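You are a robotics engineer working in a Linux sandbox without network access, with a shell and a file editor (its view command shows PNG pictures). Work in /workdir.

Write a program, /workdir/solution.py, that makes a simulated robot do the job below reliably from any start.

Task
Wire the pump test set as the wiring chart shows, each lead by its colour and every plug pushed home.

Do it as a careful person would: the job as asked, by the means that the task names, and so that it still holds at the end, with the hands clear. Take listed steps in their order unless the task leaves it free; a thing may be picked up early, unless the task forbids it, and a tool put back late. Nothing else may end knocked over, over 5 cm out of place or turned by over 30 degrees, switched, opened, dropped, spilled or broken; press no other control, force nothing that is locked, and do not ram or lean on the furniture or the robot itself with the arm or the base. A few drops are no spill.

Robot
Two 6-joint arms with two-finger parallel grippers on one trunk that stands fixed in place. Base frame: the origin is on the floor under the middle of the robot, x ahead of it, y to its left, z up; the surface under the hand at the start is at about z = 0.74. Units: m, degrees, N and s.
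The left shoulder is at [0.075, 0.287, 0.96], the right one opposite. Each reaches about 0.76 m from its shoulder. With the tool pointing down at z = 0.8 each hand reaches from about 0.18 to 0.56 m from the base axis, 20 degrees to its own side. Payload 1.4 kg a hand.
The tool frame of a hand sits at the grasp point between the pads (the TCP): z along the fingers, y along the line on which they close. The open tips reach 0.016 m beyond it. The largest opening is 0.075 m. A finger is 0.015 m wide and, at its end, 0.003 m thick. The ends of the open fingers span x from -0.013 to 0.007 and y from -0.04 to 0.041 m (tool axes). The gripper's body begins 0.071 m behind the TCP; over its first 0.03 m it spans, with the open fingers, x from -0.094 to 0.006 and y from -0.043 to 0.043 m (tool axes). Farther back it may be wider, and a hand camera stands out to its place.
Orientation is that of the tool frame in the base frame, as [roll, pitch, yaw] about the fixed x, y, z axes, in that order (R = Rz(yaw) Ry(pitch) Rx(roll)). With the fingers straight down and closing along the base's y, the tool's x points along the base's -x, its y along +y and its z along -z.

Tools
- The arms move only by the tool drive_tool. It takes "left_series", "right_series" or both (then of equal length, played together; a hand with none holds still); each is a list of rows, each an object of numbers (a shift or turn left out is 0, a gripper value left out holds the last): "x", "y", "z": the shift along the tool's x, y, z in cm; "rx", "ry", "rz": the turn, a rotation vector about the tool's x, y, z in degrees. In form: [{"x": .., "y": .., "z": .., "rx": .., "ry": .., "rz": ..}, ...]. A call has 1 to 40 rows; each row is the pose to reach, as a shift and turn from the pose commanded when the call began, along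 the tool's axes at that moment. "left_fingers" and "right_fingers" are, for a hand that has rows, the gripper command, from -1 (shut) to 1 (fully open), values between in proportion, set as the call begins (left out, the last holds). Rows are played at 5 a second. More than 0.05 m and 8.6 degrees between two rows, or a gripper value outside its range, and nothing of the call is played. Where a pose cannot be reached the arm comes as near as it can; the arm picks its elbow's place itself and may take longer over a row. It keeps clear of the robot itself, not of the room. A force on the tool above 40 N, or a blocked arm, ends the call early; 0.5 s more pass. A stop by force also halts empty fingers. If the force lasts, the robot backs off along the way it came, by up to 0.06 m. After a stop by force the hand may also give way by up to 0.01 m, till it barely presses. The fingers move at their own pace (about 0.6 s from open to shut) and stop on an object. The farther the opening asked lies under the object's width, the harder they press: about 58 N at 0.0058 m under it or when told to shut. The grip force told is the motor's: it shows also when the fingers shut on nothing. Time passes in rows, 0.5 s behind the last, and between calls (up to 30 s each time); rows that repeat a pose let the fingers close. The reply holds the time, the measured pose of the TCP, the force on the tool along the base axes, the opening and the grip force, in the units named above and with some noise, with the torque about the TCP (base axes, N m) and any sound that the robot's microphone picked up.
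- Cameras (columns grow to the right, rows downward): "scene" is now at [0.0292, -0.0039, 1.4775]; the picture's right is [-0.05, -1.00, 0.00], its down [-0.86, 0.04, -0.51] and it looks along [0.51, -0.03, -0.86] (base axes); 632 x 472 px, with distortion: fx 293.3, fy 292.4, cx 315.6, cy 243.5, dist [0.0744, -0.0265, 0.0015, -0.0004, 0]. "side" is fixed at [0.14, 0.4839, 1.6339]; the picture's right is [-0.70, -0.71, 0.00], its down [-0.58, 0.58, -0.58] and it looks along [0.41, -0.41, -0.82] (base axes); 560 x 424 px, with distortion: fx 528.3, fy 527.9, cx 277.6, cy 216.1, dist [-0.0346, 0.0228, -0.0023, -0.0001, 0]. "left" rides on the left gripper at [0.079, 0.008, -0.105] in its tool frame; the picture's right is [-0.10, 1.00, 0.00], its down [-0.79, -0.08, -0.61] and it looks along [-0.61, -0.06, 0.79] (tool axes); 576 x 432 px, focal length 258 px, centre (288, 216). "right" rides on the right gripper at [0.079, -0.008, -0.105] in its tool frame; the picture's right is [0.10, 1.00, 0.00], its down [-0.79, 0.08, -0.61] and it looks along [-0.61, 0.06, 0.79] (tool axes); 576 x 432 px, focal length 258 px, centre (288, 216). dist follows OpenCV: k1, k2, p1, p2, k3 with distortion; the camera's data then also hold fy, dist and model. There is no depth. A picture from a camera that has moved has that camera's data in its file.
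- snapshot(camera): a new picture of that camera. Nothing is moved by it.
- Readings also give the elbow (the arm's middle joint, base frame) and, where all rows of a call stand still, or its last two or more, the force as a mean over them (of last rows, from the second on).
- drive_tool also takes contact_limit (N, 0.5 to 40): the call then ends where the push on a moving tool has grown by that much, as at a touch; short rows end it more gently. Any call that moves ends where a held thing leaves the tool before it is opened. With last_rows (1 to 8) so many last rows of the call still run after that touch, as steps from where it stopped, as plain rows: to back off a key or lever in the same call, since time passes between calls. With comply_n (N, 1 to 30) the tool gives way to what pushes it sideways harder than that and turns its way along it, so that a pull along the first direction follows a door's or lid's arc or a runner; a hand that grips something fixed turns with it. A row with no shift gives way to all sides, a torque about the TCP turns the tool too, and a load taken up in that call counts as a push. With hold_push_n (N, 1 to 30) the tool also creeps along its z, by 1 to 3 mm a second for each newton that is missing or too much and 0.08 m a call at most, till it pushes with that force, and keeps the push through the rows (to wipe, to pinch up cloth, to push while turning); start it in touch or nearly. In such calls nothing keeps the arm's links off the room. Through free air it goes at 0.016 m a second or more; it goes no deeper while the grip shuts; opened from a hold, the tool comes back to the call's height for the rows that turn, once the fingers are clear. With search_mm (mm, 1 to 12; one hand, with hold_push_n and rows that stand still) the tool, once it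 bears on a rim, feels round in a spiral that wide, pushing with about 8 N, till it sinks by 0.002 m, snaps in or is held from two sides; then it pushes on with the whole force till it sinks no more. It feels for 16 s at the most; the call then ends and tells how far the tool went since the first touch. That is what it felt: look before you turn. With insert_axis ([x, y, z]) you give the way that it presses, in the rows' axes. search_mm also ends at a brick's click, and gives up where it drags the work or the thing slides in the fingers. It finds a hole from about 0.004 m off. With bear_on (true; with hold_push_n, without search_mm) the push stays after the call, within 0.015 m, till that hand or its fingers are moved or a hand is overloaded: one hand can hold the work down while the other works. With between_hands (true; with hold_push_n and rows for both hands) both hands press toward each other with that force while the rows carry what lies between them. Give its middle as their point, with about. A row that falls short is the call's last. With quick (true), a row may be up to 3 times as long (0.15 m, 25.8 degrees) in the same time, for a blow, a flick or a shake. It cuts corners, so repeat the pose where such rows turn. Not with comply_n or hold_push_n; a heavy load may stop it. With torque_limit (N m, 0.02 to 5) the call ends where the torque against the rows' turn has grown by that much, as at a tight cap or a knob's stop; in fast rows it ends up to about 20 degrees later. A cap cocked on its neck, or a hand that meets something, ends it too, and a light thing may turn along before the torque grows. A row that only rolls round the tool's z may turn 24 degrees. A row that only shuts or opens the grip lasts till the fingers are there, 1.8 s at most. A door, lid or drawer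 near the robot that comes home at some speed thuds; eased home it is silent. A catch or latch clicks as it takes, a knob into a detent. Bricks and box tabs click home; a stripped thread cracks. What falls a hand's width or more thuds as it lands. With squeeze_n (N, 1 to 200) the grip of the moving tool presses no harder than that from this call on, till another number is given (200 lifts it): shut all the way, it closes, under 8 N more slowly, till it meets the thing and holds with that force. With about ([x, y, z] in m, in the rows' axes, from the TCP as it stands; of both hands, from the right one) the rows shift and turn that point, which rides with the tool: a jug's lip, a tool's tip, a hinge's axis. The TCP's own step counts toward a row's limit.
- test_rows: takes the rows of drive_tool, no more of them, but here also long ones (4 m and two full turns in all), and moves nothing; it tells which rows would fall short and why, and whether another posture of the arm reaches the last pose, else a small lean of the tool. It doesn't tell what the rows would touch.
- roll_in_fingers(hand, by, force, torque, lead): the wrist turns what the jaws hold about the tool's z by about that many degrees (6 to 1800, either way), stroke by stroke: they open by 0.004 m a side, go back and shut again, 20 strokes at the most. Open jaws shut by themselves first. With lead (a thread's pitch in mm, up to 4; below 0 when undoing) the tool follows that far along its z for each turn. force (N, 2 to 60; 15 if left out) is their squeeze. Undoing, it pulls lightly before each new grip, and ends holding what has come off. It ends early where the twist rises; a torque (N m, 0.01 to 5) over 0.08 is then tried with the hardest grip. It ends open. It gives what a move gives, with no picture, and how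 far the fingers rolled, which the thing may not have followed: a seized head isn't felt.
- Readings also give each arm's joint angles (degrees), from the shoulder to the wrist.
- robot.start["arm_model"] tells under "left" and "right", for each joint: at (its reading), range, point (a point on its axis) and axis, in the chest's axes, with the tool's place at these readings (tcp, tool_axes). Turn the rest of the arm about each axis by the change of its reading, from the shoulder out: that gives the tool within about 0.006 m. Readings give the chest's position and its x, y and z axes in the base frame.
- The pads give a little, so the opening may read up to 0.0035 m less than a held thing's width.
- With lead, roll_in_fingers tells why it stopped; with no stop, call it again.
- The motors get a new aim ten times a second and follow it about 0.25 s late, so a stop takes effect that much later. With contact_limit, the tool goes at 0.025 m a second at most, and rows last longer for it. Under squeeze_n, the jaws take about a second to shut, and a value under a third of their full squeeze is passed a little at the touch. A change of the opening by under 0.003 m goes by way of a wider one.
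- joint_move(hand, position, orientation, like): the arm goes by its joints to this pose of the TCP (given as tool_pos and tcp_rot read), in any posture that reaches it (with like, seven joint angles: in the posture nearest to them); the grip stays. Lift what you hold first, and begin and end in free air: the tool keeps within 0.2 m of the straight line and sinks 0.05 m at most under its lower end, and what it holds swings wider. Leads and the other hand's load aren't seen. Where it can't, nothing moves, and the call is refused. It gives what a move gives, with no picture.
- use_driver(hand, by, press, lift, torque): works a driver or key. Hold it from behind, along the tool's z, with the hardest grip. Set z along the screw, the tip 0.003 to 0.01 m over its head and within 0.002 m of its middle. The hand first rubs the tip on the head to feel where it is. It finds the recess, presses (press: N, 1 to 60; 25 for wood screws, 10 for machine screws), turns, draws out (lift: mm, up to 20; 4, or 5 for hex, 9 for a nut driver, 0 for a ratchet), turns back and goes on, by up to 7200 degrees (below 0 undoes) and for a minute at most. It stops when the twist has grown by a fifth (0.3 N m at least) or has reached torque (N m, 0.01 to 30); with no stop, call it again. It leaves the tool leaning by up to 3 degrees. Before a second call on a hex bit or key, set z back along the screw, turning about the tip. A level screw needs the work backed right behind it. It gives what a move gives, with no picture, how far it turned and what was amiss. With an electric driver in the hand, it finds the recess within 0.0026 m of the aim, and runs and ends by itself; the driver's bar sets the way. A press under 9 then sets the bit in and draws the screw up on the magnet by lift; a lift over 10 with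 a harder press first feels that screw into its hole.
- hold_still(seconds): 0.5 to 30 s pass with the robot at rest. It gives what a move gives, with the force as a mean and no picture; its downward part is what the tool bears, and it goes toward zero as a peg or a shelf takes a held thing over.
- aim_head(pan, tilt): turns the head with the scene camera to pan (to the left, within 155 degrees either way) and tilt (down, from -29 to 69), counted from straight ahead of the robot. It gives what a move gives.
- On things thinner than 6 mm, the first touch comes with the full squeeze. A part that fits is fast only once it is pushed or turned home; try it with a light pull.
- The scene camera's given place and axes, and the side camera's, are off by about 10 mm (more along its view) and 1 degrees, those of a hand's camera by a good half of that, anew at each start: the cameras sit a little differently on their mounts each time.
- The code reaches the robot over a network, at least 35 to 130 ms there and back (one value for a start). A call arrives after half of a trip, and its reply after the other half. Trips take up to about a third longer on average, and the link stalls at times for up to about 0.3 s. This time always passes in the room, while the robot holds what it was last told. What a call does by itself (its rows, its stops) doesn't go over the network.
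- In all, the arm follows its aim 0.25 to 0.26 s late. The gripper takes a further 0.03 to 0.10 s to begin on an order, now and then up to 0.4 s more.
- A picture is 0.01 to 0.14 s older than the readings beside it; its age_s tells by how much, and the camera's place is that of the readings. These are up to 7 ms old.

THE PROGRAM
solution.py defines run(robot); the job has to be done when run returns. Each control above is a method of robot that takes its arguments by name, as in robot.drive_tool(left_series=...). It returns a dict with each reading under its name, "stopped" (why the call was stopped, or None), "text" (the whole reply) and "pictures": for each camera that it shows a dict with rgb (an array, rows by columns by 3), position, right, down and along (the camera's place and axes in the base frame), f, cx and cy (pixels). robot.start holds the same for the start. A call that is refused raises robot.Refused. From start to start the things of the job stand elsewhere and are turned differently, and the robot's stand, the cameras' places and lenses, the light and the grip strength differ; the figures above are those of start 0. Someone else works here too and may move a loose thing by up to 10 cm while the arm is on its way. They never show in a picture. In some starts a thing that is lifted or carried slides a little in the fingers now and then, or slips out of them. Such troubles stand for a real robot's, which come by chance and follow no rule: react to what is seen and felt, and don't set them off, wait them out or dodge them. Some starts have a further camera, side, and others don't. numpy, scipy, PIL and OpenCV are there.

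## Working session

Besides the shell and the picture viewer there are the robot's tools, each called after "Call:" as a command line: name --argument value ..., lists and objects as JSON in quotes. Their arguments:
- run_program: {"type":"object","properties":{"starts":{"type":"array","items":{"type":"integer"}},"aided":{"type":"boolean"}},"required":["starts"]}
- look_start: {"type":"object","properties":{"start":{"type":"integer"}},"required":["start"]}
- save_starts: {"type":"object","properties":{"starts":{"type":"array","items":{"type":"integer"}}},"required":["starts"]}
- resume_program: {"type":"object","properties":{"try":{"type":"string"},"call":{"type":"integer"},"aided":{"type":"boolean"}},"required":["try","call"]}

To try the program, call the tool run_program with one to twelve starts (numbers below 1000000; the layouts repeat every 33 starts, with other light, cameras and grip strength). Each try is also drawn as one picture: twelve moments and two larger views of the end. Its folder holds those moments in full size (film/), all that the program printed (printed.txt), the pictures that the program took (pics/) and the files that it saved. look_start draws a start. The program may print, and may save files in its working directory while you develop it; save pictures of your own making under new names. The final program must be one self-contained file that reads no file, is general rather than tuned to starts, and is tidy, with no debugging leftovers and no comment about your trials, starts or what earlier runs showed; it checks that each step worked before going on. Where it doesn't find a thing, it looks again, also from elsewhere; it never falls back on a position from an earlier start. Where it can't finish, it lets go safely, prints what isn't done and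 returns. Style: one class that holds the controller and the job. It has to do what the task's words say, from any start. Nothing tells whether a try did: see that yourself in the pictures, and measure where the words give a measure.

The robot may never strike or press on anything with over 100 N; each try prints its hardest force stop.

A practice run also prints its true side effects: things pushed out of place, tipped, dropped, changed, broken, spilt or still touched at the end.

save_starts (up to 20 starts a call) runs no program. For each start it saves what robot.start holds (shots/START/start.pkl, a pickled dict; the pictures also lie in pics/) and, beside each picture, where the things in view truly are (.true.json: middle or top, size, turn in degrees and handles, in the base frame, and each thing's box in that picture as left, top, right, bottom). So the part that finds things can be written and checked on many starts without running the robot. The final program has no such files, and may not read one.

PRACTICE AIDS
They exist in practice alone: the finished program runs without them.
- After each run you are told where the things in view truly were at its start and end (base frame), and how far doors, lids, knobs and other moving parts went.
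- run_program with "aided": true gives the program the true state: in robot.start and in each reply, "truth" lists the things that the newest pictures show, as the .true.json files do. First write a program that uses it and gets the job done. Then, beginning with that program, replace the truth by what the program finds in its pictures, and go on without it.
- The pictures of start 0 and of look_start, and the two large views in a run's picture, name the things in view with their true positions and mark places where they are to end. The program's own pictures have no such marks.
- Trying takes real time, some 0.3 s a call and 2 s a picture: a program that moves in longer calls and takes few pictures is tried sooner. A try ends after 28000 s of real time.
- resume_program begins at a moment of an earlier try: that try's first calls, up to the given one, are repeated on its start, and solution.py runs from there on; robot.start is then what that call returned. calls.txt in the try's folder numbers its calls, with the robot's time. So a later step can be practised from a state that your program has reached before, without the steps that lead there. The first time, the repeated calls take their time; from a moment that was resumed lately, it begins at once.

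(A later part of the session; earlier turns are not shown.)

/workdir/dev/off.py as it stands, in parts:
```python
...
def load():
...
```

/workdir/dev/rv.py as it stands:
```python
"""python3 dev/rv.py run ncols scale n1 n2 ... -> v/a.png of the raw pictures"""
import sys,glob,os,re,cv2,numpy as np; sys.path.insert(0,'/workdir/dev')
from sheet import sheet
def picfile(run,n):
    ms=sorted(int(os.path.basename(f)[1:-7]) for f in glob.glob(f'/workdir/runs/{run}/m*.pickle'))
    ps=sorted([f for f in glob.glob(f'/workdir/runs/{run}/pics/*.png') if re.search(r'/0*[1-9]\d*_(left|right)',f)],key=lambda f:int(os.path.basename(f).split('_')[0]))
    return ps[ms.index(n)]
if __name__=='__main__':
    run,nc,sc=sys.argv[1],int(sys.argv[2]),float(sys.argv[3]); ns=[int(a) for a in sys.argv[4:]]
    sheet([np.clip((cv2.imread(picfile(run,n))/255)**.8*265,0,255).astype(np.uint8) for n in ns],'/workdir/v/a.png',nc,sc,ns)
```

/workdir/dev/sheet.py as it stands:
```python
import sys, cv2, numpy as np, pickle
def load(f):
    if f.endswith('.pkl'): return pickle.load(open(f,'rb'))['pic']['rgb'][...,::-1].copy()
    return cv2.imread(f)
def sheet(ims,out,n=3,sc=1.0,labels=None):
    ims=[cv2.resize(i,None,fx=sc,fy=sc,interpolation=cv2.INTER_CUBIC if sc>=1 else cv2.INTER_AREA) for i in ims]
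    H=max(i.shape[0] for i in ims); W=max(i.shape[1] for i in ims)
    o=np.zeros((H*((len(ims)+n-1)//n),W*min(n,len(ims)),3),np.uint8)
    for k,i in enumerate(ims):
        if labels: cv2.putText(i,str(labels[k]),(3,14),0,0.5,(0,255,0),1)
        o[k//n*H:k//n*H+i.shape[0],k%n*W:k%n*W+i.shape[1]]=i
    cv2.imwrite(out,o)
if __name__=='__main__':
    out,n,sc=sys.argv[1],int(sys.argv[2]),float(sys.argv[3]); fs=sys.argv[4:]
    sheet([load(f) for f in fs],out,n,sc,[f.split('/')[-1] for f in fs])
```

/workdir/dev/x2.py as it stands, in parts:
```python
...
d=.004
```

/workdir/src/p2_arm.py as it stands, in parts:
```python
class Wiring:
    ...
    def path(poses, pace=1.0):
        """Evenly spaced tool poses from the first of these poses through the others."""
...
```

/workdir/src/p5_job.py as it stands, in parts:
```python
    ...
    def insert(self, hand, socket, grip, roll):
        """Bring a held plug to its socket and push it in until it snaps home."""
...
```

Call:
resume_program --try "029_start11" --call 373 --aided true

```text
start 11: the program ran to its end; ended at 661 s after 8 calls; force stops 1, the hardest at 40 N; side effects: ts black lead a is still touched; picture: runs/030_start11/film.png
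truly, at the start (base frame, m): blue patch lead middle [0.252, -0.052, 0.743]; blue plug middle [0.243, 0.176, 0.746], turned 2.0 degrees; blue plug middle [0.26, -0.28, 0.746], turned 2.0 degrees; red patch lead middle [0.265, 0.099, 0.743]; red plug middle [0.244, 0.326, 0.746], turned 5.0 degrees; red plug middle [0.286, -0.128, 0.746], turned 5.0 degrees; yellow patch lead middle [0.342, -0.058, 0.743]; yellow plug middle [0.336, 0.17, 0.746], turned 2.0 degrees; yellow plug middle [0.349, -0.286, 0.746], turned 2.0 degrees; black patch lead middle [0.378, 0.11, 0.743]; black plug middle [0.358, 0.336, 0.746], turned 7.0 degrees; black plug middle [0.391, -0.117, 0.746], turned 5.0 degrees; brown patch lead middle [0.406, 0.032, 0.743]; brown plug middle [0.384, 0.259, 0.746], turned 5.0 degrees; brown plug middle [0.426, -0.196, 0.746], turned 4.0 degrees
truly, at the end (base frame, m): blue patch lead middle [0.283, -0.215, 0.743]; blue plug middle [0.244, 0.01, 0.746], turned 10.0 degrees; blue plug middle [0.311, -0.441, 0.746], turned 1.0 degrees; red patch lead middle [0.286, 0.277, 0.743]; red plug middle [0.31, 0.5, 0.746], turned 1.0 degrees; red plug middle [0.246, 0.056, 0.746], turned -3.0 degrees; yellow patch lead middle [0.349, -0.214, 0.743]; yellow plug middle [0.338, 0.014, 0.746], turned 2.0 degrees; yellow plug middle [0.36, -0.441, 0.746], turned 1.0 degrees; black patch lead middle [0.314, 0.149, 0.753]; black plug middle [0.421, 0.248, 0.782], turned -86.0 degrees; black plug middle [0.429, 0.022, 0.746], turned 64.0 degrees; brown patch lead middle [0.391, -0.217, 0.743]; brown plug middle [0.387, 0.011, 0.746], turned 0.0 degrees; brown plug middle [0.397, -0.445, 0.746], turned 0.0 degrees; scrap tray middle [0.428, 0.511, 0.752], turned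 -90.0 degrees
start [464.2 247.8 797.5] [ 2.1 -1.8 43.9] [-0.2, 0.3, 1.5] 0.0116 None  [([431.0, 248.0, 785.0], -79.0, 95)]
[ 0.004 12.     0.     0.   ] [468.3 250.5 800.2] [ 2.4 -1.8 44.7] [-21.6, 1.7, 5.8] 0.0116 None  [([432.0, 248.0, 786.0], -78.0, 95)]
[ 0.004 24.     0.     0.   ] [453.6 250.  789.1] [ 2.1 -1.4 40.7] [-2.5, 0.1, 1.4] 0.0116 None stopped in row 3 (left hand): the arm was blocked; [([420.0, 250.0, 779.0], -86.0, 91)]

[ 0.004 24.     5.     0.   ] [454.  248.8 792.2] [ 1.6 -2.  40.8] [-2.1, 0.6, 1.0] 0.0116 None stopped in row 6 (left hand): the arm was blocked; [([420.0, 248.0, 782.0], -86.0, 92)]
```

```bash
cd /workdir; cat > dev/yaw.py <<'E'
import pickle,glob,sys,re,numpy as np
rows=[]
for run in sys.argv[1:]:
    L=open(f'{run}/log.txt').read().split('\n'); gap=None
    for i,l in enumerate(L):
        m=re.search(r'gap ([\d.]+) ([\d.]+)',l)
        if m: gap=(float(m[1]),float(m[2]))
        if 'depth grip' in l:
            n=int(l.split()[0]); d=pickle.load(open(f'{run}/m{n:03d}.pickle','rb')); h=d['hand']
            if not d['truth']: continue
            t=min([t for t in d['truth'] if t['name']==d['stage']+' plug'],key=lambda t:np.linalg.norm(np.subtract(t['centre'],d['read'][h+'_tool_pos'])))
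            out=[]
            for k in L[i+1:]:
                if 'depth grip' in k or 'JOB' in k: break
                m=re.search(r'depth (\S+) ',k)
                if m and m[1]!='before': out.append(m[1])
            yaw=(t['yaw']+180)%180-90; pitch=(t['tilt']-90)*(1 if t['yaw']<0 else 1)
            rows.append((run[-10:],n,d['stage'],h,gap,d['read'][h+'_finger_gap'],yaw,pitch,out))
y=np.array([r[6] for r in rows]); p=np.array([r[7] for r in rows]); print(len(rows),y.mean(),y.std(),p.mean(),p.std())
for r in rows:
    if abs(r[6])>2 or abs(r[7])>3 or len(r[8])>3: print(*r)
print(np.histogram([r[5] for r in rows],np.arange(.0105,.0136,.0003)))
E
python3 dev/yaw.py runs/028_* runs/029_*
```

```text
118 1.4745762711864407 5.289439213502245 0.5084745762711864 2.353309111608027
028_start5 423 black left (0.0118, 55.1) 0.0118 4.0 1 ['felt', '24', 'seated']
028_start5 491 brown right (0.0119, 55.4) 0.0119 3.0 1 ['felt', '24', 'seated']
028_start5 530 brown right (0.0118, 55.0) 0.0118 -4.0 -2 ['felt', '24', 'seated']
028_start5 566 yellow right (0.012, 55.2) 0.0119 -4.0 -1 ['felt', 'seated']
028_start5 602 yellow right (0.0115, 55.2) 0.012 -4.0 -1 ['felt', 'seated']
028_start7 362 yellow right (0.012, 57.2) 0.012 -3.0 -1 ['felt', '24', 'seated']
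028_start7 410 brown right (0.0117, 57.0) 0.0117 6.0 2 ['felt', '24', 'seated']
028_start7 446 brown right (0.0117, 56.8) 0.0117 3.0 1 ['felt', '24', 'seated']
028_start7 486 black left (0.0117, 57.4) 0.0117 4.0 2 ['felt', '24', '-29', 'seated']
028_start7 598 blue right (0.0118, 56.6) 0.0118 6.0 -2 ['felt']
028_start7 643 red left (0.0118, 57.1) 0.0118 3.0 1 ['felt', 'seated']
028_start7 677 red left (0.0115, 57.8) 0.0115 1.0 1 ['felt', '24', 'seated', '24', '-29', '32']
29_start10 429 brown right (0.0116, 54.0) 0.0116 2.0 1 ['felt', '24', '-29', 'seated']
29_start10 464 brown right (0.0118, 53.4) 0.0118 6.0 2 ['felt', '24', 'seated']
29_start10 504 black left (0.0117, 54.3) 0.0117 6.0 3 ['felt', '24', 'seated']
29_start10 543 black left (0.012, 53.4) 0.012 3.0 1 ['felt', '24']
29_start10 555 black left (0.012, 53.4) 0.0116 4.0 2 []
29_start10 601 black left (0.0117, 54.4) 0.0117 4.0 2 ['felt', '24', '-29', 'seated']
29_start10 642 yellow right (0.0117, 54.4) 0.0117 3.0 1 ['felt', '24', 'seated']
29_start10 719 red left (0.0119, 54.0) 0.0119 3.0 1 ['felt', '24', 'seated']
29_start10 755 red left (0.0113, 54.2) 0.0113 -4.0 -2 ['felt', '24', 'seated']
29_start10 785 blue right (0.0117, 54.5) 0.0117 3.0 2 ['felt', '24', 'seated']
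29_start11 318 black left (0.0116, 56.5) 0.0116 5.0 2 ['felt']
29_start11 327 black left (0.0116, 56.5) 0.0116 11.0 4 ['felt', '24', 'seated']
29_start11 370 black left (0.0127, 56.6) 0.0127 3.0 2 ['felt', '24', '-29', '32', '-32']
29_start11 473 brown right (0.0117, 56.8) 0.0119 19.0 6 ['felt', '24', 'seated']
29_start11 571 yellow right (0.0117, 57.4) 0.0117 5.0 2 ['felt', '24', 'seated']
29_start11 616 blue right (0.0118, 56.7) 0.0118 1.0 1 ['felt', '24', '-29', 'seated']
29_start11 684 red left (0.0116, 57.6) 0.0116 -11.0 -5 ['felt', '24', '-29', '32', '-32']
29_start11 699 red left (0.0116, 57.6) 0.0116 -23.0 -11 ['felt', '24', 'seated']
29_start12 366 red left (0.0116, 52.8) 0.0117 3.0 2 ['felt', '24', 'seated']
29_start12 413 brown right (0.0115, 52.9) 0.0121 6.0 2 ['felt', '24', '-29', 'seated']
29_start12 448 brown right (0.0116, 53.3) 0.0116 3.0 1 ['felt', '24', 'seated']
29_start12 489 black left (0.0114, 52.7) 0.0114 3.0 1 ['felt', '24', 'seated']
29_start12 526 black left (0.0119, 52.9) 0.0119 5.0 3 ['felt', '24', 'seated']
29_start12 596 yellow right (0.0124, 53.1) 0.0123 -1.0 -1 ['felt', '24', '-29', 'seated']
29_start12 632 blue right (0.0119, 52.7) 0.0117 14.0 6 ['felt', '24', '-29', '32', 'seated']
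29_start13 322 black left (0.0115, 57.0) 0.0115 4.0 2 ['felt', '24', 'seated']
29_start13 360 black left (0.0116, 57.0) 0.0116 4.0 2 ['felt', '24', '-29', '32', 'seated']
29_start13 403 yellow right (0.0117, 57.1) 0.0117 5.0 2 ['felt', '24', 'seated']
29_start13 519 blue right (0.0119, 57.1) 0.0118 7.0 2 ['felt']
29_start13 526 blue right (0.0119, 57.1) 0.0118 5.0 2 ['felt']
29_start13 532 blue right (0.0119, 57.1) 0.0118 4.0 1 ['felt', '24', 'seated']
29_start13 568 blue right (0.0119, 57.0) 0.0119 -3.0 -2 ['felt', 'seated']
29_start13 638 red left (0.0117, 56.9) 0.0117 4.0 1 ['felt', '24', 'seated', '24', '-29', '32']
29_start14 251 black left (0.0116, 51.8) 0.0116 3.0 1 ['felt']
29_start14 256 black left (0.0116, 51.8) 0.0116 6.0 2 ['felt', '24', 'seated']
29_start14 295 black left (0.0117, 51.5) 0.0117 8.0 3 ['felt', '24', 'seated']
29_start14 350 brown right (0.0115, 52.1) 0.0115 4.0 2 ['felt', '24', 'seated']
29_start14 411 yellow right (0.0118, 51.9) 0.0118 -5.0 -2 ['felt', 'seated']
29_start15 245 brown right (0.0119, 50.2) 0.0119 5.0 2 ['felt']
29_start15 255 brown right (0.0119, 50.2) 0.0117 6.0 2 ['felt', '24', 'seated']
29_start15 290 brown right (0.0116, 50.2) 0.0116 5.0 2 ['felt', '24', 'seated']
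29_start15 713 blue right (0.0117, 50.0) 0.0117 -7.0 -3 ['felt', '24', '-29', '32', '-32']
29_start15 729 blue right (0.0117, 50.0) 0.0117 -30.0 -15 ['felt']
029_start8 234 brown right (0.0117, 59.0) 0.0117 4.0 2 ['felt', '24', '-29', 'seated']
029_start8 323 black left (0.0118, 59.8) 0.0118 5.0 2 ['felt', '24', 'seated']
029_start8 410 yellow right (0.0117, 59.1) 0.0117 7.0 3 ['felt', '24', 'seated']
029_start8 452 yellow right (0.0117, 59.1) 0.0117 -3.0 -1 ['felt', 'seated']
029_start9 291 brown right (0.0117, 52.8) 0.0116 10.0 3 ['felt', '24', 'seated']
029_start9 329 brown right (0.0117, 53.4) 0.0117 4.0 1 ['felt', '24', 'seated']
029_start9 367 black left (0.0117, 52.9) 0.0117 5.0 2 ['felt', '24', 'seated']
029_start9 556 red left (0.0116, 52.9) 0.0116 -3.0 -1 ['felt', '24', 'seated']
029_start9 630 blue right (0.0117, 53.1) 0.0117 -3.0 -2 ['felt', '24', 'seated']
(array([ 0,  0,  1, 26, 80,  9,  1,  1,  0,  0]), array([0.0105, 0.0108, 0.0111, 0.0114, 0.0117, 0.012 , 0.0123, 0.0126,
       0.0129, 0.0132, 0.0135]))
```

```bash
cd /workdir; for r in runs/028_* runs/029_*; do echo -n "${r: -7} "; grep -E "inspect|RESEAT" $r/log.txt | awk '{ if ($3=="RESEAT") printf "RESEAT "; else {gsub(/[\[\]]/," "); printf "%s%s:%s ", substr($4,1,3), ($5=="True"?"":"?"), $6} }'; echo; done | cut -c1-400; grep -B1 -A12 RESEAT runs/029_start13/log.txt | cut -c1-200;  grep -B1 "inspect black" runs/029_start13/log.txt runs/028_start7/log.txt| cut -c1-200
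```

```text
_start5 red:-0.9 bla:-1.5 red:-0.6 bla:-0.6 bro:-0.7 blu:-0.5 yel:0.6 bro:-0.5 blu:-1. yel:0.1 
_start7 red:-0.8 bla:-1.7 red:-1. bla:-0.8 bro:-0.5 blu:-0.5 yel:0.1 bro:-0.8 blu:-0.4 yel:-0.4 RESEAT red:-1. bla:-1.2 red:-1. bla:1.3 bro:-0.3 blu:-0.6 yel:-0.2 bro:-0.4 blu:-0.5 yel:-1.3 
start10 red:-0.7 bla:-0.8 red:-0.8 bla:-1.2 bro:-1.3 blu:-0.5 yel:0.4 bro:-0.2 blu:-0.7 yel:-0.5 
start11 red:-0.8 red:-0.6 bla:-0.9 bro:-0.6 blu:-0.7 yel:0.5 bro:0.3 blu:-0.4 yel:-0.5 red:-1.1 red:-0.9 bla:-1. bro:-0.7 blu:-0.8 yel:-0.2 bro:-0.1 blu:-0.3 yel:-0.7 red:-1. red:-0.5 bla:-1. bro:-0.8 blu:-0.7 yel:-0.1 bro:-0.1 blu:-0.5 yel:-0.4 red:-1.5 red:-1. bla:-1.1 bro:-0.7 blu:-0.5 yel:0.4 bro:-0.3 blu:-0.3 yel:-0.8 
start12 red:-0.6 bla:-0.7 red:-0.5 bla:-0.7 bro:-1. blu:-0.6 yel:0.4 bro:-1. blu:-0.3 yel:-0.5 
start13 red:-1. bla:-1.8 red:-1. bla:-0.2 bro:-0.9 blu:0.2 yel:-0.2 bro:-0.6 blu:-0.9 yel:-0.5 RESEAT red:-0.4 bla:-1.9 red:-0.9 bla:-0.7 bro:-0.7 blu:-0.5 yel:0.5 bro:-0.5 blu:-0.8 yel:-0.7 
start14 red:-0.6 bla:-0.7 red:-0.9 bla:-0.3 bro:-1. blu:0. yel:-0.1 bro:-0.2 blu:-0.9 yel:-1. 
start15 bla:-1.1 red:-0.6 bla:-0.8 bro:0.1 blu:-0.1 yel:0.1 bro:-0.5 blu:-1. yel:-0.8 bla:-0.4 red:-0.6 bla:-0.3 bro:-1.1 blu:-0.9 yel:0.7 bro:-0.1 blu:-1.1 yel:-0.2 bla:-1.2 red:-0.4 bla:1.5 bro:0.7 blu:-0.9 yel:-0.1 bro:-0.6 blu:-1.2 yel:-0. bla:-0.7 red:-0.5 bla:-0.3 bro:-0.7 blu:-0.3 yel:-0. bro:-0.6 blu:-1. yel:-0.4 
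_start8 red:-0.7 bla:-1.1 red:-0.6 bla:-0.7 bro:-1.3 blu:-0.8 yel:0.3 bro:-0.6 blu:-0.9 yel:-1.4 
_start9 red:-0.4 bla:-1.6 red:-0.9 bla:1.5 bro:1.1 blu:-0.1 yel:0.9 bro:-0.2 blu:-0.9 yel:-0.6 
655 t955   inspect yellow True [-0.5  0.3  0.4]
655 t955 RESEAT black ARRAY 0.0017669156919195572
659 t963      pan 659 [513.9 281.0 785.8 y1.0 p0.5] in tool [-13.6  19.8 106.2] 0.97
662 t966      pan 662 [513.5 281.7 786.7 y1.0 p0.5] in tool [-11.2  20.4  46.5] 0.88
664 t968      gap 0.0118 57.0
665 t970      !! stopped in row 9 (left hand): the arm was blocked; the commanded pose  None [-0.1, -0.8, -3.0]
665 t970      depth 24 -1.3 [0.] [-0.1, -0.8, -3.0] [(0.498, 0.249, 0.785)]
666 t973      !! stopped in row 9 (left hand): the arm was blocked; the commanded pose  None [-5.6, -0.8, -2.9]
666 t973      depth -29 -1.5 [0.] [-5.6, -0.8, -2.9] [(0.497, 0.249, 0.786)]
667 t975      !! stopped in row 9 (left hand): the arm was blocked; the commanded pose  None [-8.2, -0.1, 2.1]
667 t975      depth 32 -0.7 [0.] [-8.2, -0.1, 2.1] [(0.498, 0.249, 0.787)]
672 t980      see 672 [511.5 302.9 783.1 y0.8 p-0.4] in tool [-50.8  23.  130.8] 0.54 1.00
672 t980   inspect red True [-0.4  0.2 -0. ]
672 t980      see 672 [510.8 260.5 783.3 y0.7 p0.3] in tool [-50.1 -19.4 130.2] 0.47 0.96
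runs/029_start13/log.txt-649 t942      see 649 [510.8 258.4 783.5 y0.9 p0.3] in tool [-51.8 -22.1 129.9] 0.46 0.98
runs/029_start13/log.txt:649 t942   inspect black True [-1.8 -0.4  0.4]
--
runs/029_start13/log.txt-653 t951      see 653 [503.3 59.1 766.8 y1.0 p-2.6] in tool [-45.9  44.4 134. ] 0.56 0.59
runs/029_start13/log.txt:653 t951   inspect black True [-0.2 -0.2  0.1]
--
runs/029_start13/log.txt-672 t980      see 672 [510.8 260.5 783.3 y0.7 p0.3] in tool [-50.1 -19.4 130.2] 0.47 0.96
runs/029_start13/log.txt:672 t980   inspect black True [-1.9 -0.2  0.3]
--
runs/029_start13/log.txt-675 t987      see 675 [503.6 60.7 768.9 y2.3 p-2.1] in tool [-45.1  47.1 132.7] 0.60 0.58
runs/029_start13/log.txt:675 t987   inspect black True [-0.7  0.5  0.3]
--
runs/028_start7/log.txt-689 t1240      see 689 [514.9 253.6 784.3 y-0.0 p-0.0] in tool [-52.9 -23.2 129.3] 0.38 0.99
runs/028_start7/log.txt:689 t1240   inspect black True [-1.7 -0.2  0.2]
--
runs/028_start7/log.txt-693 t1249      see 693 [505.3 54.6 766.1 y1.2 p-3.0] in tool [-45.9  45.9 134.6] 0.56 0.59
runs/028_start7/log.txt:693 t1249   inspect black True [-0.8  0.3 -0. ]
--
runs/028_start7/log.txt-714 t1283      see 714 [515.9 256.0 784.8 y0.6 p0.3] in tool [-54.8 -17.4 129. ] 0.41 1.00
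runs/028_start7/log.txt:714 t1283   inspect black True [-1.2 -0.   0.3]
--
runs/028_start7/log.txt-717 t1292      see 717 [507.3 55.1 765.4 y1.3 p-5.5] in tool [-45.4  44.8 137.8] 0.56 0.55
runs/028_start7/log.txt:717 t1292   inspect black True [ 1.3  0.7 -1.4]
```

```bash
cd /workdir; cat src/p3_see.py
```

```text
    # ------------------------------------------------------------------ seeing

    def look(self, hand):
        """A picture of a hand's camera with the tool's pose and a mask of the usable pixels."""
        picture = self.robot.snapshot(camera=hand)["pictures"][hand]
        return self.make_view(hand, picture, self.gap(hand))

    @staticmethod
    def camera_pose(picture):
        pose = frame(picture["position"])
        axes = np.array([picture["right"], picture["down"], picture["along"]]).T
        pose[:3, :3] = Rotation.from_matrix(axes).as_matrix()
        return pose

    def make_view(self, hand, picture, gap):
        rgb = picture["rgb"].astype(np.float32)
        tones = np.log(np.maximum(cv2.GaussianBlur(rgb, (0, 0), 0.7) - VEIL, 6))
        view = Record(hand=hand, read=self.camera_pose(picture) @ inv(self.arms[hand].told_mount),
                      angles=self.angles(hand), focal=picture["f"], rgb=rgb,
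                      centre=np.array([picture["cx"], picture["cy"]]), wood=None, grain=None,
                      dark=-np.log(rgb.mean(axis=2) + 5), chroma=-np.diff(tones, axis=2),
                      free=np.ones(rgb.shape[:2], np.float32))
        tool = self.place(view)
        view.free[:2] = view.free[-2:] = view.free[:, :2] = view.free[:, -2:] = 0
        for side in (1, -1):
            back, front = (self.finger(part, side, gap) for part in (FINGER_BACK, FINGER_FRONT))
            self.blank(view, carry(tool, np.r_[back[:3], front[:4]]))
            self.blank(view, carry(tool, np.r_[back[2:], front[3:]]))
        body = np.array(list(product((0.008, -0.09), (-0.046, 0.046), (-0.058, -0.11))))
        self.blank(view, carry(tool, body))
        return view

    def place(self, view):
        """Set a view's tool and camera poses by the present calibration."""
        view.tool = self.correction(view.hand, view.angles, self.state) @ view.read
        view.eye = view.tool @ self.arms[view.hand].mount
        return view.tool

    @staticmethod
    def finger(points, side, gap):
        return (points + [0, gap / 2, 0]) * [1, side, 1]

    @staticmethod
    def blank(view, corners):
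        """Mark the pixels behind a convex thing as unusable."""
        hull = cv2.convexHull(np.clip(project(view, corners), -9e3, 9e3).round().astype(np.int32))
        cv2.fillConvexPoly(view.free, hull, 0)
        cv2.polylines(view.free, [hull], True, 0, 4)

    @staticmethod
    def edge_pixels(view, pose, edges):
        """The middles and outward normals, in the picture, of a model's edge pieces."""
        start, end = (project(view, carry(pose, points)) for points in edges)
        along = (end - start) / np.maximum(norm(end - start, axis=1, keepdims=True), 1e-6)
        return (start + end) / 2, along[:, ::-1] * [1, -1]

    def fit(self, view, image, outline, pose, cov, reaches, contrast, masked=True, guess=None,
            swell=0.4):
        """Refine a pose so that the model's outline lies on falling edges of the image.

        pose and cov are what is known beforehand. Returns the new pose, its covariance,
        and the share of the visible outline that has found its edge.
        """
        known, pose = pose, pose if guess is None else guess
        weight = np.zeros((7, 7))
        weight[:6, :6], weight[6, 6] = inv(cov), 1 / swell ** 2
        for reach in reaches:
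            edges = outline(pose)
            pixels, normals = self.edge_pixels(view, pose, edges)
            steps = np.arange(-reach - 1, reach + 1.01, 0.25)
            lines = pixels[:, None] + steps[:, None] * normals[:, None]
            profile = sample(image, lines)
            fall, steps = profile[:, :-8] - profile[:, 8:], steps[4:-4]
            best = np.argmax(fall * (1 - 0.4 * (steps / reach) ** 2), axis=1)
            peak = fall[np.arange(len(best)), best]
            near = np.abs(steps - steps[best, None]) <= 1.25
            crest = np.maximum(fall - 0.6 * peak[:, None], 0) * near + 1e-9
            offset = crest @ steps / crest.sum(axis=1)
            visible = np.ones(len(best), bool)
            if masked:
                visible = sample(view.free, pixels[:, None])[:, 0] > 0.9
            found = visible & (peak > contrast) & (best > 0) & (best < len(steps) - 1)
            middles = (edges[0] + edges[1]) / 2
            moved = [project(view, carry(pose @ twist(step), middles)) for step in np.eye(6) * 1e-5]
            rest = project(view, carry(pose, middles))
            slopes = np.c_[np.sum((moved - rest) * normals, axis=2).T / 1e-5, np.ones(len(best))]
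            pull, step = weight @ np.r_[untwist(inv(pose) @ known), 0], np.zeros(7)
            for _ in range(4):
                trust = found / (1 + ((offset - slopes @ step) / (0.4 * reach)) ** 2) ** 2
                information = slopes.T @ (trust[:, None] * slopes) + weight
                step = np.linalg.solve(information, slopes.T @ (trust * offset) + pull)
            pose = pose @ twist(step)
        self.debug = pixels, normals, offset - slopes @ step, found, visible, step[6]
        matched = found & (np.abs(offset - slopes @ step) < 0.9)
        return pose, inv(information)[:6, :6], matched.sum() / max(visible.sum(), 12)

    def slide(self, view, image, edges, pose, across, along, contrast):
        """Shift a model across and along the line of sight to its strongest edges."""
        sight = pose[:3, 3] - view.eye[:3, 3]
        scale = sight @ view.eye[:3, 2] / view.focal
        span = np.arange(-(across / scale // 1.5), across / scale // 1.5 + 1) * 1.5
        shifts, found = np.array(list(product(span, span))), []
        for depth in np.linspace(-along, along, 2 * round(along / 0.006) + 1):
            placed = frame(sight / norm(sight) * depth) @ pose
            pixels, normals = self.edge_pixels(view, placed, edges)
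            inside, outside = (sample(image, shifts[:, None] + pixels + normals * step)
                               for step in (-2, 2))
            scores = np.clip((inside - outside) / contrast, -1, 1).mean(axis=1)
            shift = shifts[np.argmax(scores)] * scale * (1 + depth / norm(sight))
            found.append((scores.max(), frame(view.eye[:3, :2] @ shift) @ placed))
        return max(found, key=lambda item: item[0])

    def calibrate(self, view):
        """Find how the camera sits on the hand from the outline of the open fingers."""
        line, gap = np.r_[FINGER_BACK[3::-1], FINGER_FRONT[:4]], self.gap(view.hand)
        pieces = [segments(self.finger(line, side, gap)[::-side], 0.002) for side in (1, -1)]
        edges = [np.vstack(part) for part in zip(*pieces)]
        _, guess = self.slide(view, view.dark, edges, view.tool, 0.02, 0.024, 0.3)
        tool, _, share = self.fit(view, view.dark, lambda pose: edges, view.tool, doubt(6, 0.4),
                                  (6, 4, 3, 2, 2), 0.1, masked=False, guess=guess)
        if share > 0.6:
            self.arms[view.hand].mount = inv(tool) @ view.eye
        return share > 0.6

    # ------------------------------------------------------------------ panels

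    @staticmethod
    def draw_panel(name, labels):
        """The ink on a panel, from its top down to just below the sockets."""
        (width, places, _), unit = PANELS[name], LETTER_UNITS[name]
        ink = np.zeros((round((PANEL_TOP + 0.012) / INK_PIXEL), round(width / INK_PIXEL)), np.uint8)

        def pixels(points):
            spots = (np.array(points) * [1, -1] + [width / 2, PANEL_TOP]) / INK_PIXEL - 0.5
            return np.round(spots * 16).astype(np.int32)

        words = [(name, 0, TITLE_LINE)] + [(w, -y, LABEL_LINE) for w, y in zip(labels, places)]
        for word, middle, line in words:
            layer = np.zeros_like(ink)
            left = middle - unit * sum(GLYPHS[letter][0] for letter in word) / 2
            for advance, strokes in map(GLYPHS.get, word):
                lines = [pixels(np.array(stroke) * unit + [left, line]) for stroke in strokes]
                cv2.polylines(layer, lines, False, 255, 9, cv2.LINE_AA, 4)
                left += advance * unit
            top, bottom = pixels([(0, line + 14.2 * unit), (0, line)])[:, 1] // 16 + 1
            ink[top:bottom] |= layer[top:bottom]
        for y in places:
            cv2.circle(ink, pixels((-y, 0)), int(SOCKET_RADIUS / INK_PIXEL * 16), 255, -1,
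                       cv2.LINE_AA, 4)
        return ink.astype(np.float32) / 255

    def panel_model(self, name, labels=()):
        """A panel's ink as a template of 1 mm pixels and as edge pieces in its own frame."""
        ink = self.draw_panel(name, labels)
        fine = cv2.resize(cv2.GaussianBlur(ink, (0, 0), 1.2), None, fx=2, fy=2) > 0.5
        starts, ends = [], []
        for contour in cv2.findContours(fine.astype(np.uint8), cv2.RETR_LIST,
                                        cv2.CHAIN_APPROX_NONE)[0]:
            spots = (contour[::-12, 0] + 0.5) * INK_PIXEL / 2
            line = np.c_[np.zeros(len(spots)), [PANELS[name][0] / 2, PANEL_TOP] - spots]
            starts.append(line)
            ends.append(np.roll(line, -1, axis=0))
        template = cv2.resize(ink, None, fx=0.25, fy=0.25, interpolation=cv2.INTER_AREA)
        return Record(name=name, labels=labels, edges=(np.vstack(starts), np.vstack(ends)),
                      slot=12 + 3 * list(PANELS).index(name) + np.arange(3),
                      template=cv2.GaussianBlur(template, (0, 0), 0.9))

    @staticmethod
    def rectify(view, pose, size, margin):
        """The ink that the picture shows on a panel's plane, in pixels of 1 mm."""
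        (rows, columns), (wider, taller) = size, margin
        y, z = np.meshgrid(columns / 2 - 0.5 - np.arange(-wider, columns + wider),
                           PANEL_TOP * 1000 - 0.5 - np.arange(-taller, rows + taller))
        pixels = project(view, carry(pose, np.stack([0 * y, y, z], axis=2) / 1000))
        ink = cv2.morphologyEx(sample(view.dark, pixels), cv2.MORPH_TOPHAT, np.ones((21, 21)))
        return np.minimum(ink, 0.35) * sample(view.free, pixels)

    def match_panel(self, view, model, poses, margin):
        """Search the planes of these poses for a panel: (likeness, its pose)."""
        found = []
        for pose in poses:
            ink = self.rectify(view, pose, model.template.shape, margin)
            scores = cv2.matchTemplate(ink + 1e-3 * (np.indices(ink.shape)[1] % 2 > 0).astype(
                np.float32), model.template, cv2.TM_CCOEFF_NORMED)
            _, score, _, spot = cv2.minMaxLoc(scores)
            found.append((score, pose @ frame(np.r_[0, np.subtract(margin, spot) / 1000])))
        return max(found, key=lambda item: item[0])

    def fit_panel(self, view, model, pose, cov, guess=None, reaches=(4, 3, 2.5, 2, 1.5, 1.5)):
        return self.fit(view, view.dark, lambda _: model.edges, pose, cov, reaches, 0.05,
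                        guess=guess)

    def find_panel(self, view, name):
        """Look for a box anywhere ahead of the camera, read its labels, and note it."""
        model, (x, y, _) = self.panel_model(name), view.eye[:3, 3]
        planes = [frame((x + ahead, y, TABLE + SOCKET_HEIGHT), yaw, roll)
                  for ahead in np.arange(0.14, 0.40, 0.02) for yaw in (-18, -6, 6, 18)
                  for roll in (-3, 3)]
        score, pose = self.match_panel(view, model, planes, (200, 36))
        planes = [pose @ frame((ahead, 0, 0), yaw, roll) for ahead in np.linspace(-0.012, 0.012, 5)
                  for yaw in (-6, 0, 6) for roll in (-3, 0, 3)]
        score, pose = self.match_panel(view, model, planes, (12, 12))
        if score < 0.5:
            return
        pose, _, share = self.fit_panel(view, model, pose, doubt(15, (3, 3, 8)))
        labels, lead = self.read_labels(view, name, pose)
        self.debug2 = score, share, lead, labels, pose
        if share > 0.6 and lead > 0.1:
            box = self.boxes[name] = self.panel_model(name, labels)
            self.state[box.slot[:2]] = pose[:2, 3]

    def box_pose(self, box, state=None):
        x, y, yaw = (self.state if state is None else state)[box.slot]
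        return frame((x, y, TABLE + SOCKET_HEIGHT), np.degrees(yaw))

    def spot_panel(self, view, box, margin=30):
        """A known panel's pose and covariance as this view shows it, or None."""
        pose, steps = self.box_pose(box), np.linspace(-1, 1, 5) * margin / 30
        middles = project(view, carry(pose, box.edges[0]))
        if np.mean(sample(view.free, middles[None])) < 0.3:
            return None
        planes = [pose @ frame((0.02 * ahead, 0, 0), 4 * yaw, 4 * roll)
                  for ahead in steps for yaw in steps[::2] for roll in steps]
        score, guess = self.match_panel(view, box, planes, (margin, margin))
        pose, cov, share = self.fit_panel(view, box, pose, doubt(20, 6), guess)
        self.debug2 = score, share
        return (pose, cov) if score > 0.4 and share > 0.6 else None

    def learn_panel(self, view, box, margin=30):
        """Improve the calibration and a box's place by this view; gives the panel as seen."""
        found = self.spot_panel(view, box, margin)
        if found is None:
            return None
        seen = inv(view.tool) @ found[0]
        self.learn(view.hand, found[1] + doubt(1.5, 0.7), lambda state: untwist(
            inv(self.correction(view.hand, view.angles, state) @ view.read @ seen)
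            @ self.box_pose(box, state)))
        return self.place(view) @ seen

    def read_labels(self, view, name, pose):
        """The labels from left to right, and how far that reading leads any swap of two."""
        width, places, words = PANELS[name]
        scores = np.zeros((len(places), len(words)))
        for column, word in enumerate(words):
            template = self.panel_model(name, [word] * len(places)).template
            ink = self.rectify(view, pose, template.shape, (0, 0))
            for row, y in enumerate(places):
                middle = round((width / 2 - y) * 1000)
                scores[row, column] = cv2.matchTemplate(
                    ink[21:44, middle - 16:middle + 16], template[23:42, middle - 14:middle + 14],
                    cv2.TM_CCOEFF_NORMED).max()
        order = linear_sum_assignment(-scores)[1]
        scores = scores[:, order]
        swaps = np.diag(scores)[:, None] + np.diag(scores) - scores - scores.T
        lead = np.min(swaps + 9 * np.eye(len(order))) * (np.diag(scores).min() > 0.6)
        return [words[index] for index in order], lead
```

```bash
cd /workdir; awk '$1>=1249 && $1<=1262' runs/029_start11/log.txt | cut -c1-200; awk '$1>=912 && $1<=920' runs/029_start11/log.txt | cut -c1-200; awk '$1>=451 && $1<=492' runs/029_start13/log.txt | cut -c1-200;  awk '$1>=516 && $1<=572' runs/029_start10/log.txt | cut -c1-200
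```

```text
1249 t2226 JOB ('black', 'last') [355.7 683.4 746.0 y174.1 p0.0] ARRA _ left lay turn=180 tilt=10 lean=0 roll=0 cost=40
1253 t2236      see 1253 [361.9 693.5 751.0 y162.5 p1.3] in tool [ 7.9 17.4 81.1] 0.26 0.56
1255 t2239      see 1255 [359.7 693.4 756.6 y165.0 p7.8] in tool [13.8 18.6 47.4] 0.36 0.57
1258 t2246      !! stopped in row 2 (left hand): the force on the tool passed its limit a None [3.0, 4.1, 0.5]
1258 t2246   >> Setback: the left hand met something (stopped in row 2 (left hand): the force on the tool passed its limit at 41 N (the readings are from after the stop); the commanded pose is now the
1258 t2246   done 9
912 t1545 JOB ('black', 'last') [446.5 238.7 745.1 y-0.8 p-0.0] ARRA _ left lay turn=-15 tilt=37 lean=22 roll=0 cost=40
916 t1553      see 916 [485.2 235.5 762.7 y-0.9 p2.2] in tool [-23.5  -5.4  99.5] 0.51 0.82
917 t1558      !! stopped in row 6 (left hand): the force on the tool passed its limit a None [0.1, -0.3, 0.0]
917 t1558   >> Setback: the left hand met something (stopped in row 6 (left hand): the force on the tool passed its limit at 40 N (the readings are from after the stop); the commanded pose is now the 
918 t1559   done 9
451 t684 JOB ('red', 0) [349.6 44.2 743.9 y-94.4 p-0.0] CONT P+ left direct turn=0 tilt=37 lean=0 roll=0 cost=0
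454 t691      see 454 [343.9 36.7 748.2 y-93.8 p1.0] in tool [ 2.9 -1.  89.8] 0.52 0.79
456 t694      see 456 [345.0 41.7 751.3 y-93.5 p1.0] in tool [-1.6 -2.4 36. ] 0.39 0.84
465 t702      see 465 [344.7 40.5 750.7 y-94.1 p0.8] in tool [-20.   -2.6  25.9] 0.47 0.67
465 t702      landed [-2.   3.6 -0.3] shift [-1.9 -2.5] tips 0.744 [-2.3, 2.1, 5.7]
474 t709      see 474 [346.3 45.2 750.3 y-94.1 p0.7] in tool [-15.9   5.1  23. ] 0.38 0.80
474 t709      landed [ 4.2 -3.8 -0.5] shift [ 0.2 -0. ] tips 0.7438 [-3.5, 1.5, 6.1]
482 t716      see 482 [345.5 50.4 751.8 y-93.3 p1.6] in tool [-13.7  -4.7  19.7] 0.38 0.73
482 t716      landed [ 4.1  6.4 -0.3] shift [-2.  -3.3] tips 0.7438 [-4.4, 3.2, 6.2]
490 t723      see 490 [347.7 54.3 750.2 y-93.0 p-0.5] in tool [-13.4   5.1  20.8] 0.36 0.75
490 t723      landed [ 5.  -3.7 -0.1] shift [-0.9 -1.2] tips 0.7436 [-1.4, 1.4, 7.3]
491 t724   >> Setback: the fingers did not come down beside the red plug.
492 t725   done 6
516 t859 JOB ('black', 'last') [385.4 412.5 742.1 y71.5 p0.0] ARRA _ left direct turn=0 tilt=37 lean=0 roll=0 cost=0
519 t866      see 519 [387.2 422.3 740.9 y72.5 p1.2] in tool [ 4.7  0.9 95.1] 0.63 0.90
521 t870      see 521 [386.4 425.9 743.6 y72.9 p1.6] in tool [-10.8   1.2  42.6] 0.62 0.77
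524 t873      see 524 [384.6 419.1 746.1 y72.6 p-1.2] in tool [-16.   -0.3  24.8] 0.72 0.87
524 t873      landed [6.2 0.2 0.6] shift [ 0.5 -0.1] tips 0.7419 [-2.2, -0.7, 5.8]
532 t879      see 532 [384.0 415.7 746.9 y71.8 p-1.4] in tool [-18.1   2.3  25.4] 0.75 0.87
532 t879      landed [ 0.6 -2.5  0.4] shift [-0.   1.9] tips 0.7414 [-1.4, -0.9, 6.8]
533 t881      gap 0.012 53.4
540 t887      see 540 [463.4 255.0 864.6 y0.3 p-0.6] in tool [-20.8   0.1  26.8] 0.50 0.00
540 t887      pan 540 [510.6 274.4 786.2 y-0.0 p0.4] in tool [-10.9  19.1 117.8] 0.96
543 t890      see 543 [483.6 252.5 784.2 y-0.8 p0.3] in tool [-24.7  -0.6  32.1] 0.52 0.00
543 t890      pan 543 [510.4 277.2 786.3 y0.1 p0.7] in tool [-46.8  24.   47.4] 0.94
543 t890      depth grip 8.9 [-1.6] [-0.4, -0.5, 1.2] [(0.46, 0.246, 0.785)]
549 t896      settle 6 1.8 [-0.4  0.3 -0.1]
549 t896      depth before -4.5 [-1. -1.] [2.5, -0.5, 0.7] [(0.468, 0.249, 0.785)]
550 t900      depth felt 8.4 [-2.   1.3] [-6.0, 1.4, 0.7] [(0.481, 0.249, 0.787)]
551 t902      !! stopped in row 9 (left hand): the arm was blocked; the commanded pose  None [-3.3, 0.1, 0.1]
551 t902      depth 24 -7.0 [-2.6 -7.2] [-3.3, 0.1, 0.1] [(0.465, 0.248, 0.781)]
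555 t906      see 555 [485.7 256.4 785.2 y0.1 p0.6] in tool [-25.1  -0.6  32.6] 0.48 0.00
555 t906      pan 555 [510.3 275.3 786.5 y0.1 p0.7] in tool [-45.2  17.9  47.3] 0.92
555 t906      depth grip 16.3 [-3.7] [1.8, -0.1, -1.1] [(0.462, 0.251, 0.786)]
556 t907   >> Setback: the black plug did not go into its socket.
566 t917   laid [419.6 415.2 746.3 y71.8 p0.0] wish [383.9 415.2 747.4 y71.8 p0.0]
568 t919   done 3
571 t923 survey 3 black[425 411 y70]1.47
572 t923 JOB ('black', 'last') [424.5 410.8 742.4 y70.4 p0.0] ARRA _ left direct turn=0 tilt=37 lean=0 roll=0 cost=0
```

View /workdir/runs/029_start15/film/06_780s.png

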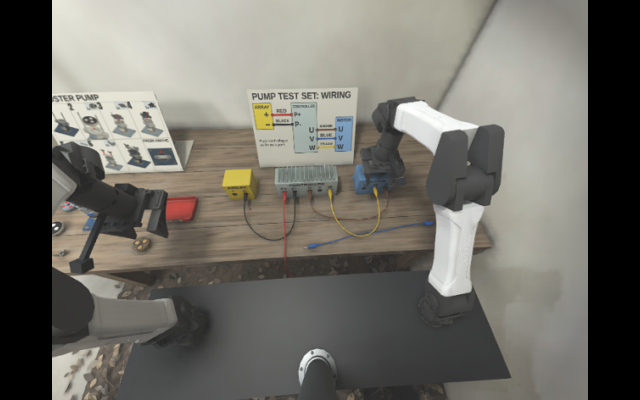

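```bash
cd /workdir; ls runs/029_start15/m2[01]*.pickle; python3 dev/rv.py 029_start15 2 1.1 206 208 210 212 2>&1 | tail -1; python3 - <<'E'
import pickle,glob,numpy as np
for n in (204,206,208,210,212,214):
    try: d=pickle.load(open(f'runs/029_start15/m{n}.pickle','rb'))
    except: continue
    print(n,d['hand'],d['read'][d['hand']+'_tool_pos'],[(t['name'],t['centre'],t.get('size')) for t in d['truth'] if 'plug' not in t['name'] and 'lead' not in t['name']])
E
```

```text
runs/029_start15/m200.pickle
runs/029_start15/m202.pickle
runs/029_start15/m205.pickle
runs/029_start15/m207.pickle
runs/029_start15/m209.pickle
runs/029_start15/m212.pickle
runs/029_start15/m214.pickle
runs/029_start15/m216.pickle
ValueError: 206 is not in list
212 right [0.4424, -0.0462, 0.9026] [('torn diaphragm', [0.34, 0.59, 0.749], [0.052, 0.052, 0.018])]
214 right [0.3298, -0.0329, 0.8959] [('torn diaphragm', [0.34, 0.59, 0.749], [0.052, 0.052, 0.018])]
```

```bash
cd /workdir; python3 dev/rv.py 029_start15 2 1.1 205 207 209 434 2>&1 | tail -1
```

```text
(no output)
```

View /workdir/v/a.png

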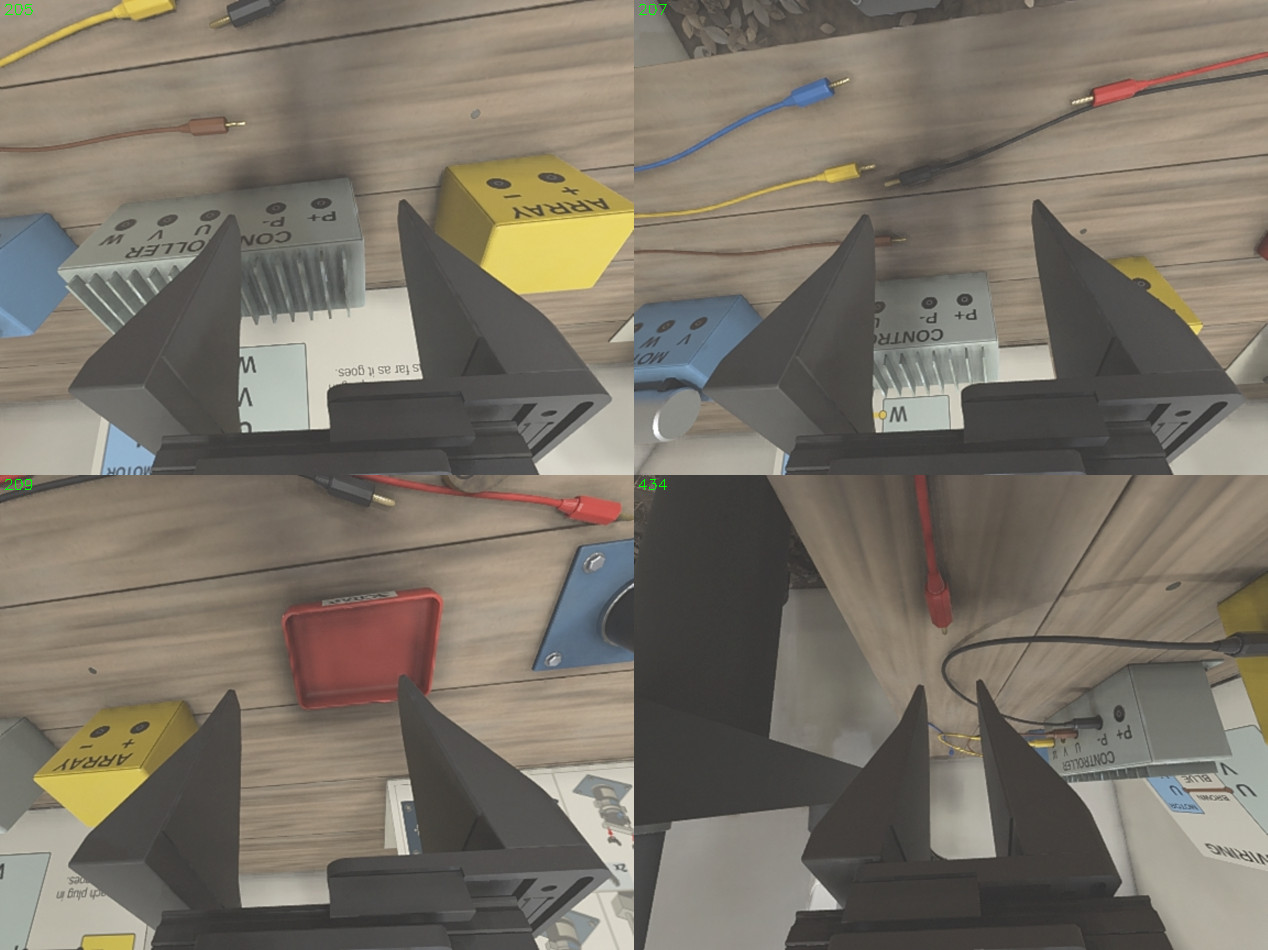

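```bash
cd /workdir; cp -r src old/src_029; sed -n 110,194p src/p1_head.py; cat dev/off.py; python3 - <<'E'
import sys; sys.path.insert(0,'/workdir/dev')
import numpy as np
from off import *
E
```

```text
    "+": (12.0, [[(2, 6.8), (10, 6.8)], [(6, 2.8), (6, 10.8)]]),
    "-": (6.8, [[(2, 5.3), (4.8, 5.3)]]),
    "*": (12.4, [[(1.6, 7.7), (10.4, 7.7)], [(6, 3.3), (6, 12.1)]]),
    "_": (12.0, [[(1, 6.65), (11, 6.65)]]),
}


def frame(position=(0, 0, 0), yaw=0.0, roll=0.0, tilt=0.0):
    """A pose turned to the left by yaw, rolled about its x, then with its x raised by tilt."""
    pose = np.eye(4)
    pose[:3, :3] = Rotation.from_euler("ZXY", [yaw, roll, -tilt], degrees=True).as_matrix()
    pose[:3, 3] = position
    return pose


def hand_frame(position, yaw=0.0, roll=0.0, tilt=0.0):
    """A tool pose: fingers straight down at tilt 0, pointing along yaw at tilt 90."""
    return frame(position, yaw, roll, tilt) @ np.diag([-1.0, 1, -1, 1])


def hand_angles(pose):
    """The yaw, roll and tilt of a tool pose."""
    turn = Rotation.from_matrix(pose[:3, :3] * [-1, 1, -1])
    return turn.as_euler("ZXY", degrees=True) * [1, 1, -1]


def twist(step):
    pose = np.eye(4)
    pose[:3, :3], pose[:3, 3] = Rotation.from_rotvec(step[3:6]).as_matrix(), step[:3]
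    return pose


def untwist(pose):
    return np.r_[pose[:3, 3], Rotation.from_matrix(pose[:3, :3]).as_rotvec()]


def carry(pose, points):
    return np.asarray(points) @ pose[:3, :3].T + pose[:3, 3]


def heading(pose):
    return np.degrees(np.arctan2(pose[1, 0], pose[0, 0]))


def doubt(millimetres, degrees):
    """The covariance of a pose, along and about its own axes."""
    return np.diag(np.r_[np.ones(3) * millimetres / 1000, np.ones(3) * np.radians(degrees)] ** 2)


def project(view, points):
    local = (np.asarray(points) - view.eye[:3, 3]) @ view.eye[:3, :3]
    return view.centre + view.focal * local[..., :2] / np.maximum(local[..., 2:], 1e-3)


def sample(image, pixels):
    grid = np.clip(pixels, -9, 9999).astype(np.float32).reshape(len(pixels), -1, 2)
    values = cv2.remap(image, grid, None, cv2.INTER_LINEAR, borderMode=cv2.BORDER_REPLICATE)
    return values.reshape(pixels.shape[:-1] + image.shape[2:])


def segments(line, length):
    """Cut a polyline into pieces of about that length: (starts, ends)."""
    cuts = [np.linspace(a, b, max(2, int(round(norm(b - a) / length)) + 1))
            for a, b in zip(line[:-1], line[1:])]
    return np.vstack([cut[:-1] for cut in cuts]), np.vstack([cut[1:] for cut in cuts])


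def ramp(value, zero, one):
    return np.clip((value - zero) / (one - zero), 0, 1)


def raised(pose, height, back=0.0):
    return frame((-back, 0, height)) @ pose


def middle(plug_pose):
    return carry(plug_pose, (-BODY / 2, 0, 0))


def corners(low, high):
    return np.array(list(product(*zip(low, high))))


class Setback(Exception):
    """A step did not work out."""
"""offline harness"""
import sys,glob,pickle,time,re,os,types; sys.path.insert(0,'/workdir/dev')
import numpy as np, cv2
from sheet import sheet
np.set_printoptions(precision=4,suppress=True,linewidth=170)
def load():
    code=''.join(open(p).read() for p in sorted(glob.glob('/workdir/src/p*.py')))
    open('/workdir/v/gen.py','w').write(code)
    g={}; exec(compile(code,'/workdir/v/gen.py','exec'),g)
    class W(g['Wiring']):
        def __init__(s,st): super().__init__(types.SimpleNamespace(start=st))
        def view(s,f):
            d=pickle.load(open(f,'rb')); h=os.path.basename(f).split('_')[1]; s.reply=d['read']
            v=s.make_view(h,d['pic'],s.gap(h)); v.truth=d['snap'].get('truth'); return v
    g['W']=W; return g
def start(s): return pickle.load(open(f'/workdir/shots/{s%33}/start.pkl','rb'))
def overlay(v,dbg,box=None,sc=3,gam=0.7):
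    px,n,r,found,vis,sw=dbg
    if box is None:
        lo=np.clip(px.min(0)-12,0,[560,420]).astype(int); hi=np.clip(px.max(0)+12,lo+8,[576,432]).astype(int); box=(*lo,*hi)
    im=np.clip((v.rgb[...,::-1]/255)**gam*270,0,255).astype(np.uint8)
    z=cv2.resize(im[box[1]:box[3],box[0]:box[2]],None,fx=sc,fy=sc,interpolation=cv2.INTER_CUBIC)
    for p,nn,rr,f,vv in zip(px,n,r,found,vis):
        q=tuple(((p-box[:2]+.5)*sc).astype(int)); 
        cv2.circle(z,q,1,(0,255,0) if f and abs(rr)<.9 else (0,0,255) if vv else (255,128,0),-1)
    return z
def runview(w,run,n):
    d=pickle.load(open(f'/workdir/runs/{run}/m{n:03d}.pickle','rb')); h=d['hand']; w.reply=d['read']; w.state=d['state']; w.arms[h].mount=d['mount']
    ms=sorted(glob.glob(f'/workdir/runs/{run}/m*.pickle'),key=lambda f:int(os.path.basename(f)[1:-7])); k=[int(os.path.basename(f)[1:-7]) for f in ms].index(n)
    ps=sorted([f for f in glob.glob(f'/workdir/runs/{run}/pics/*.png') if re.search(r'/0*[1-9]\d*_(left|right)',f)],key=lambda f:int(os.path.basename(f).split('_')[0]))
    assert h in ps[k]; pic=dict(d['pic'],rgb=cv2.imread(ps[k])[...,::-1].copy())
    v=w.make_view(h,pic,w.gap(h)); v.truth=d['truth']; v.stage=d['stage']; return v
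```

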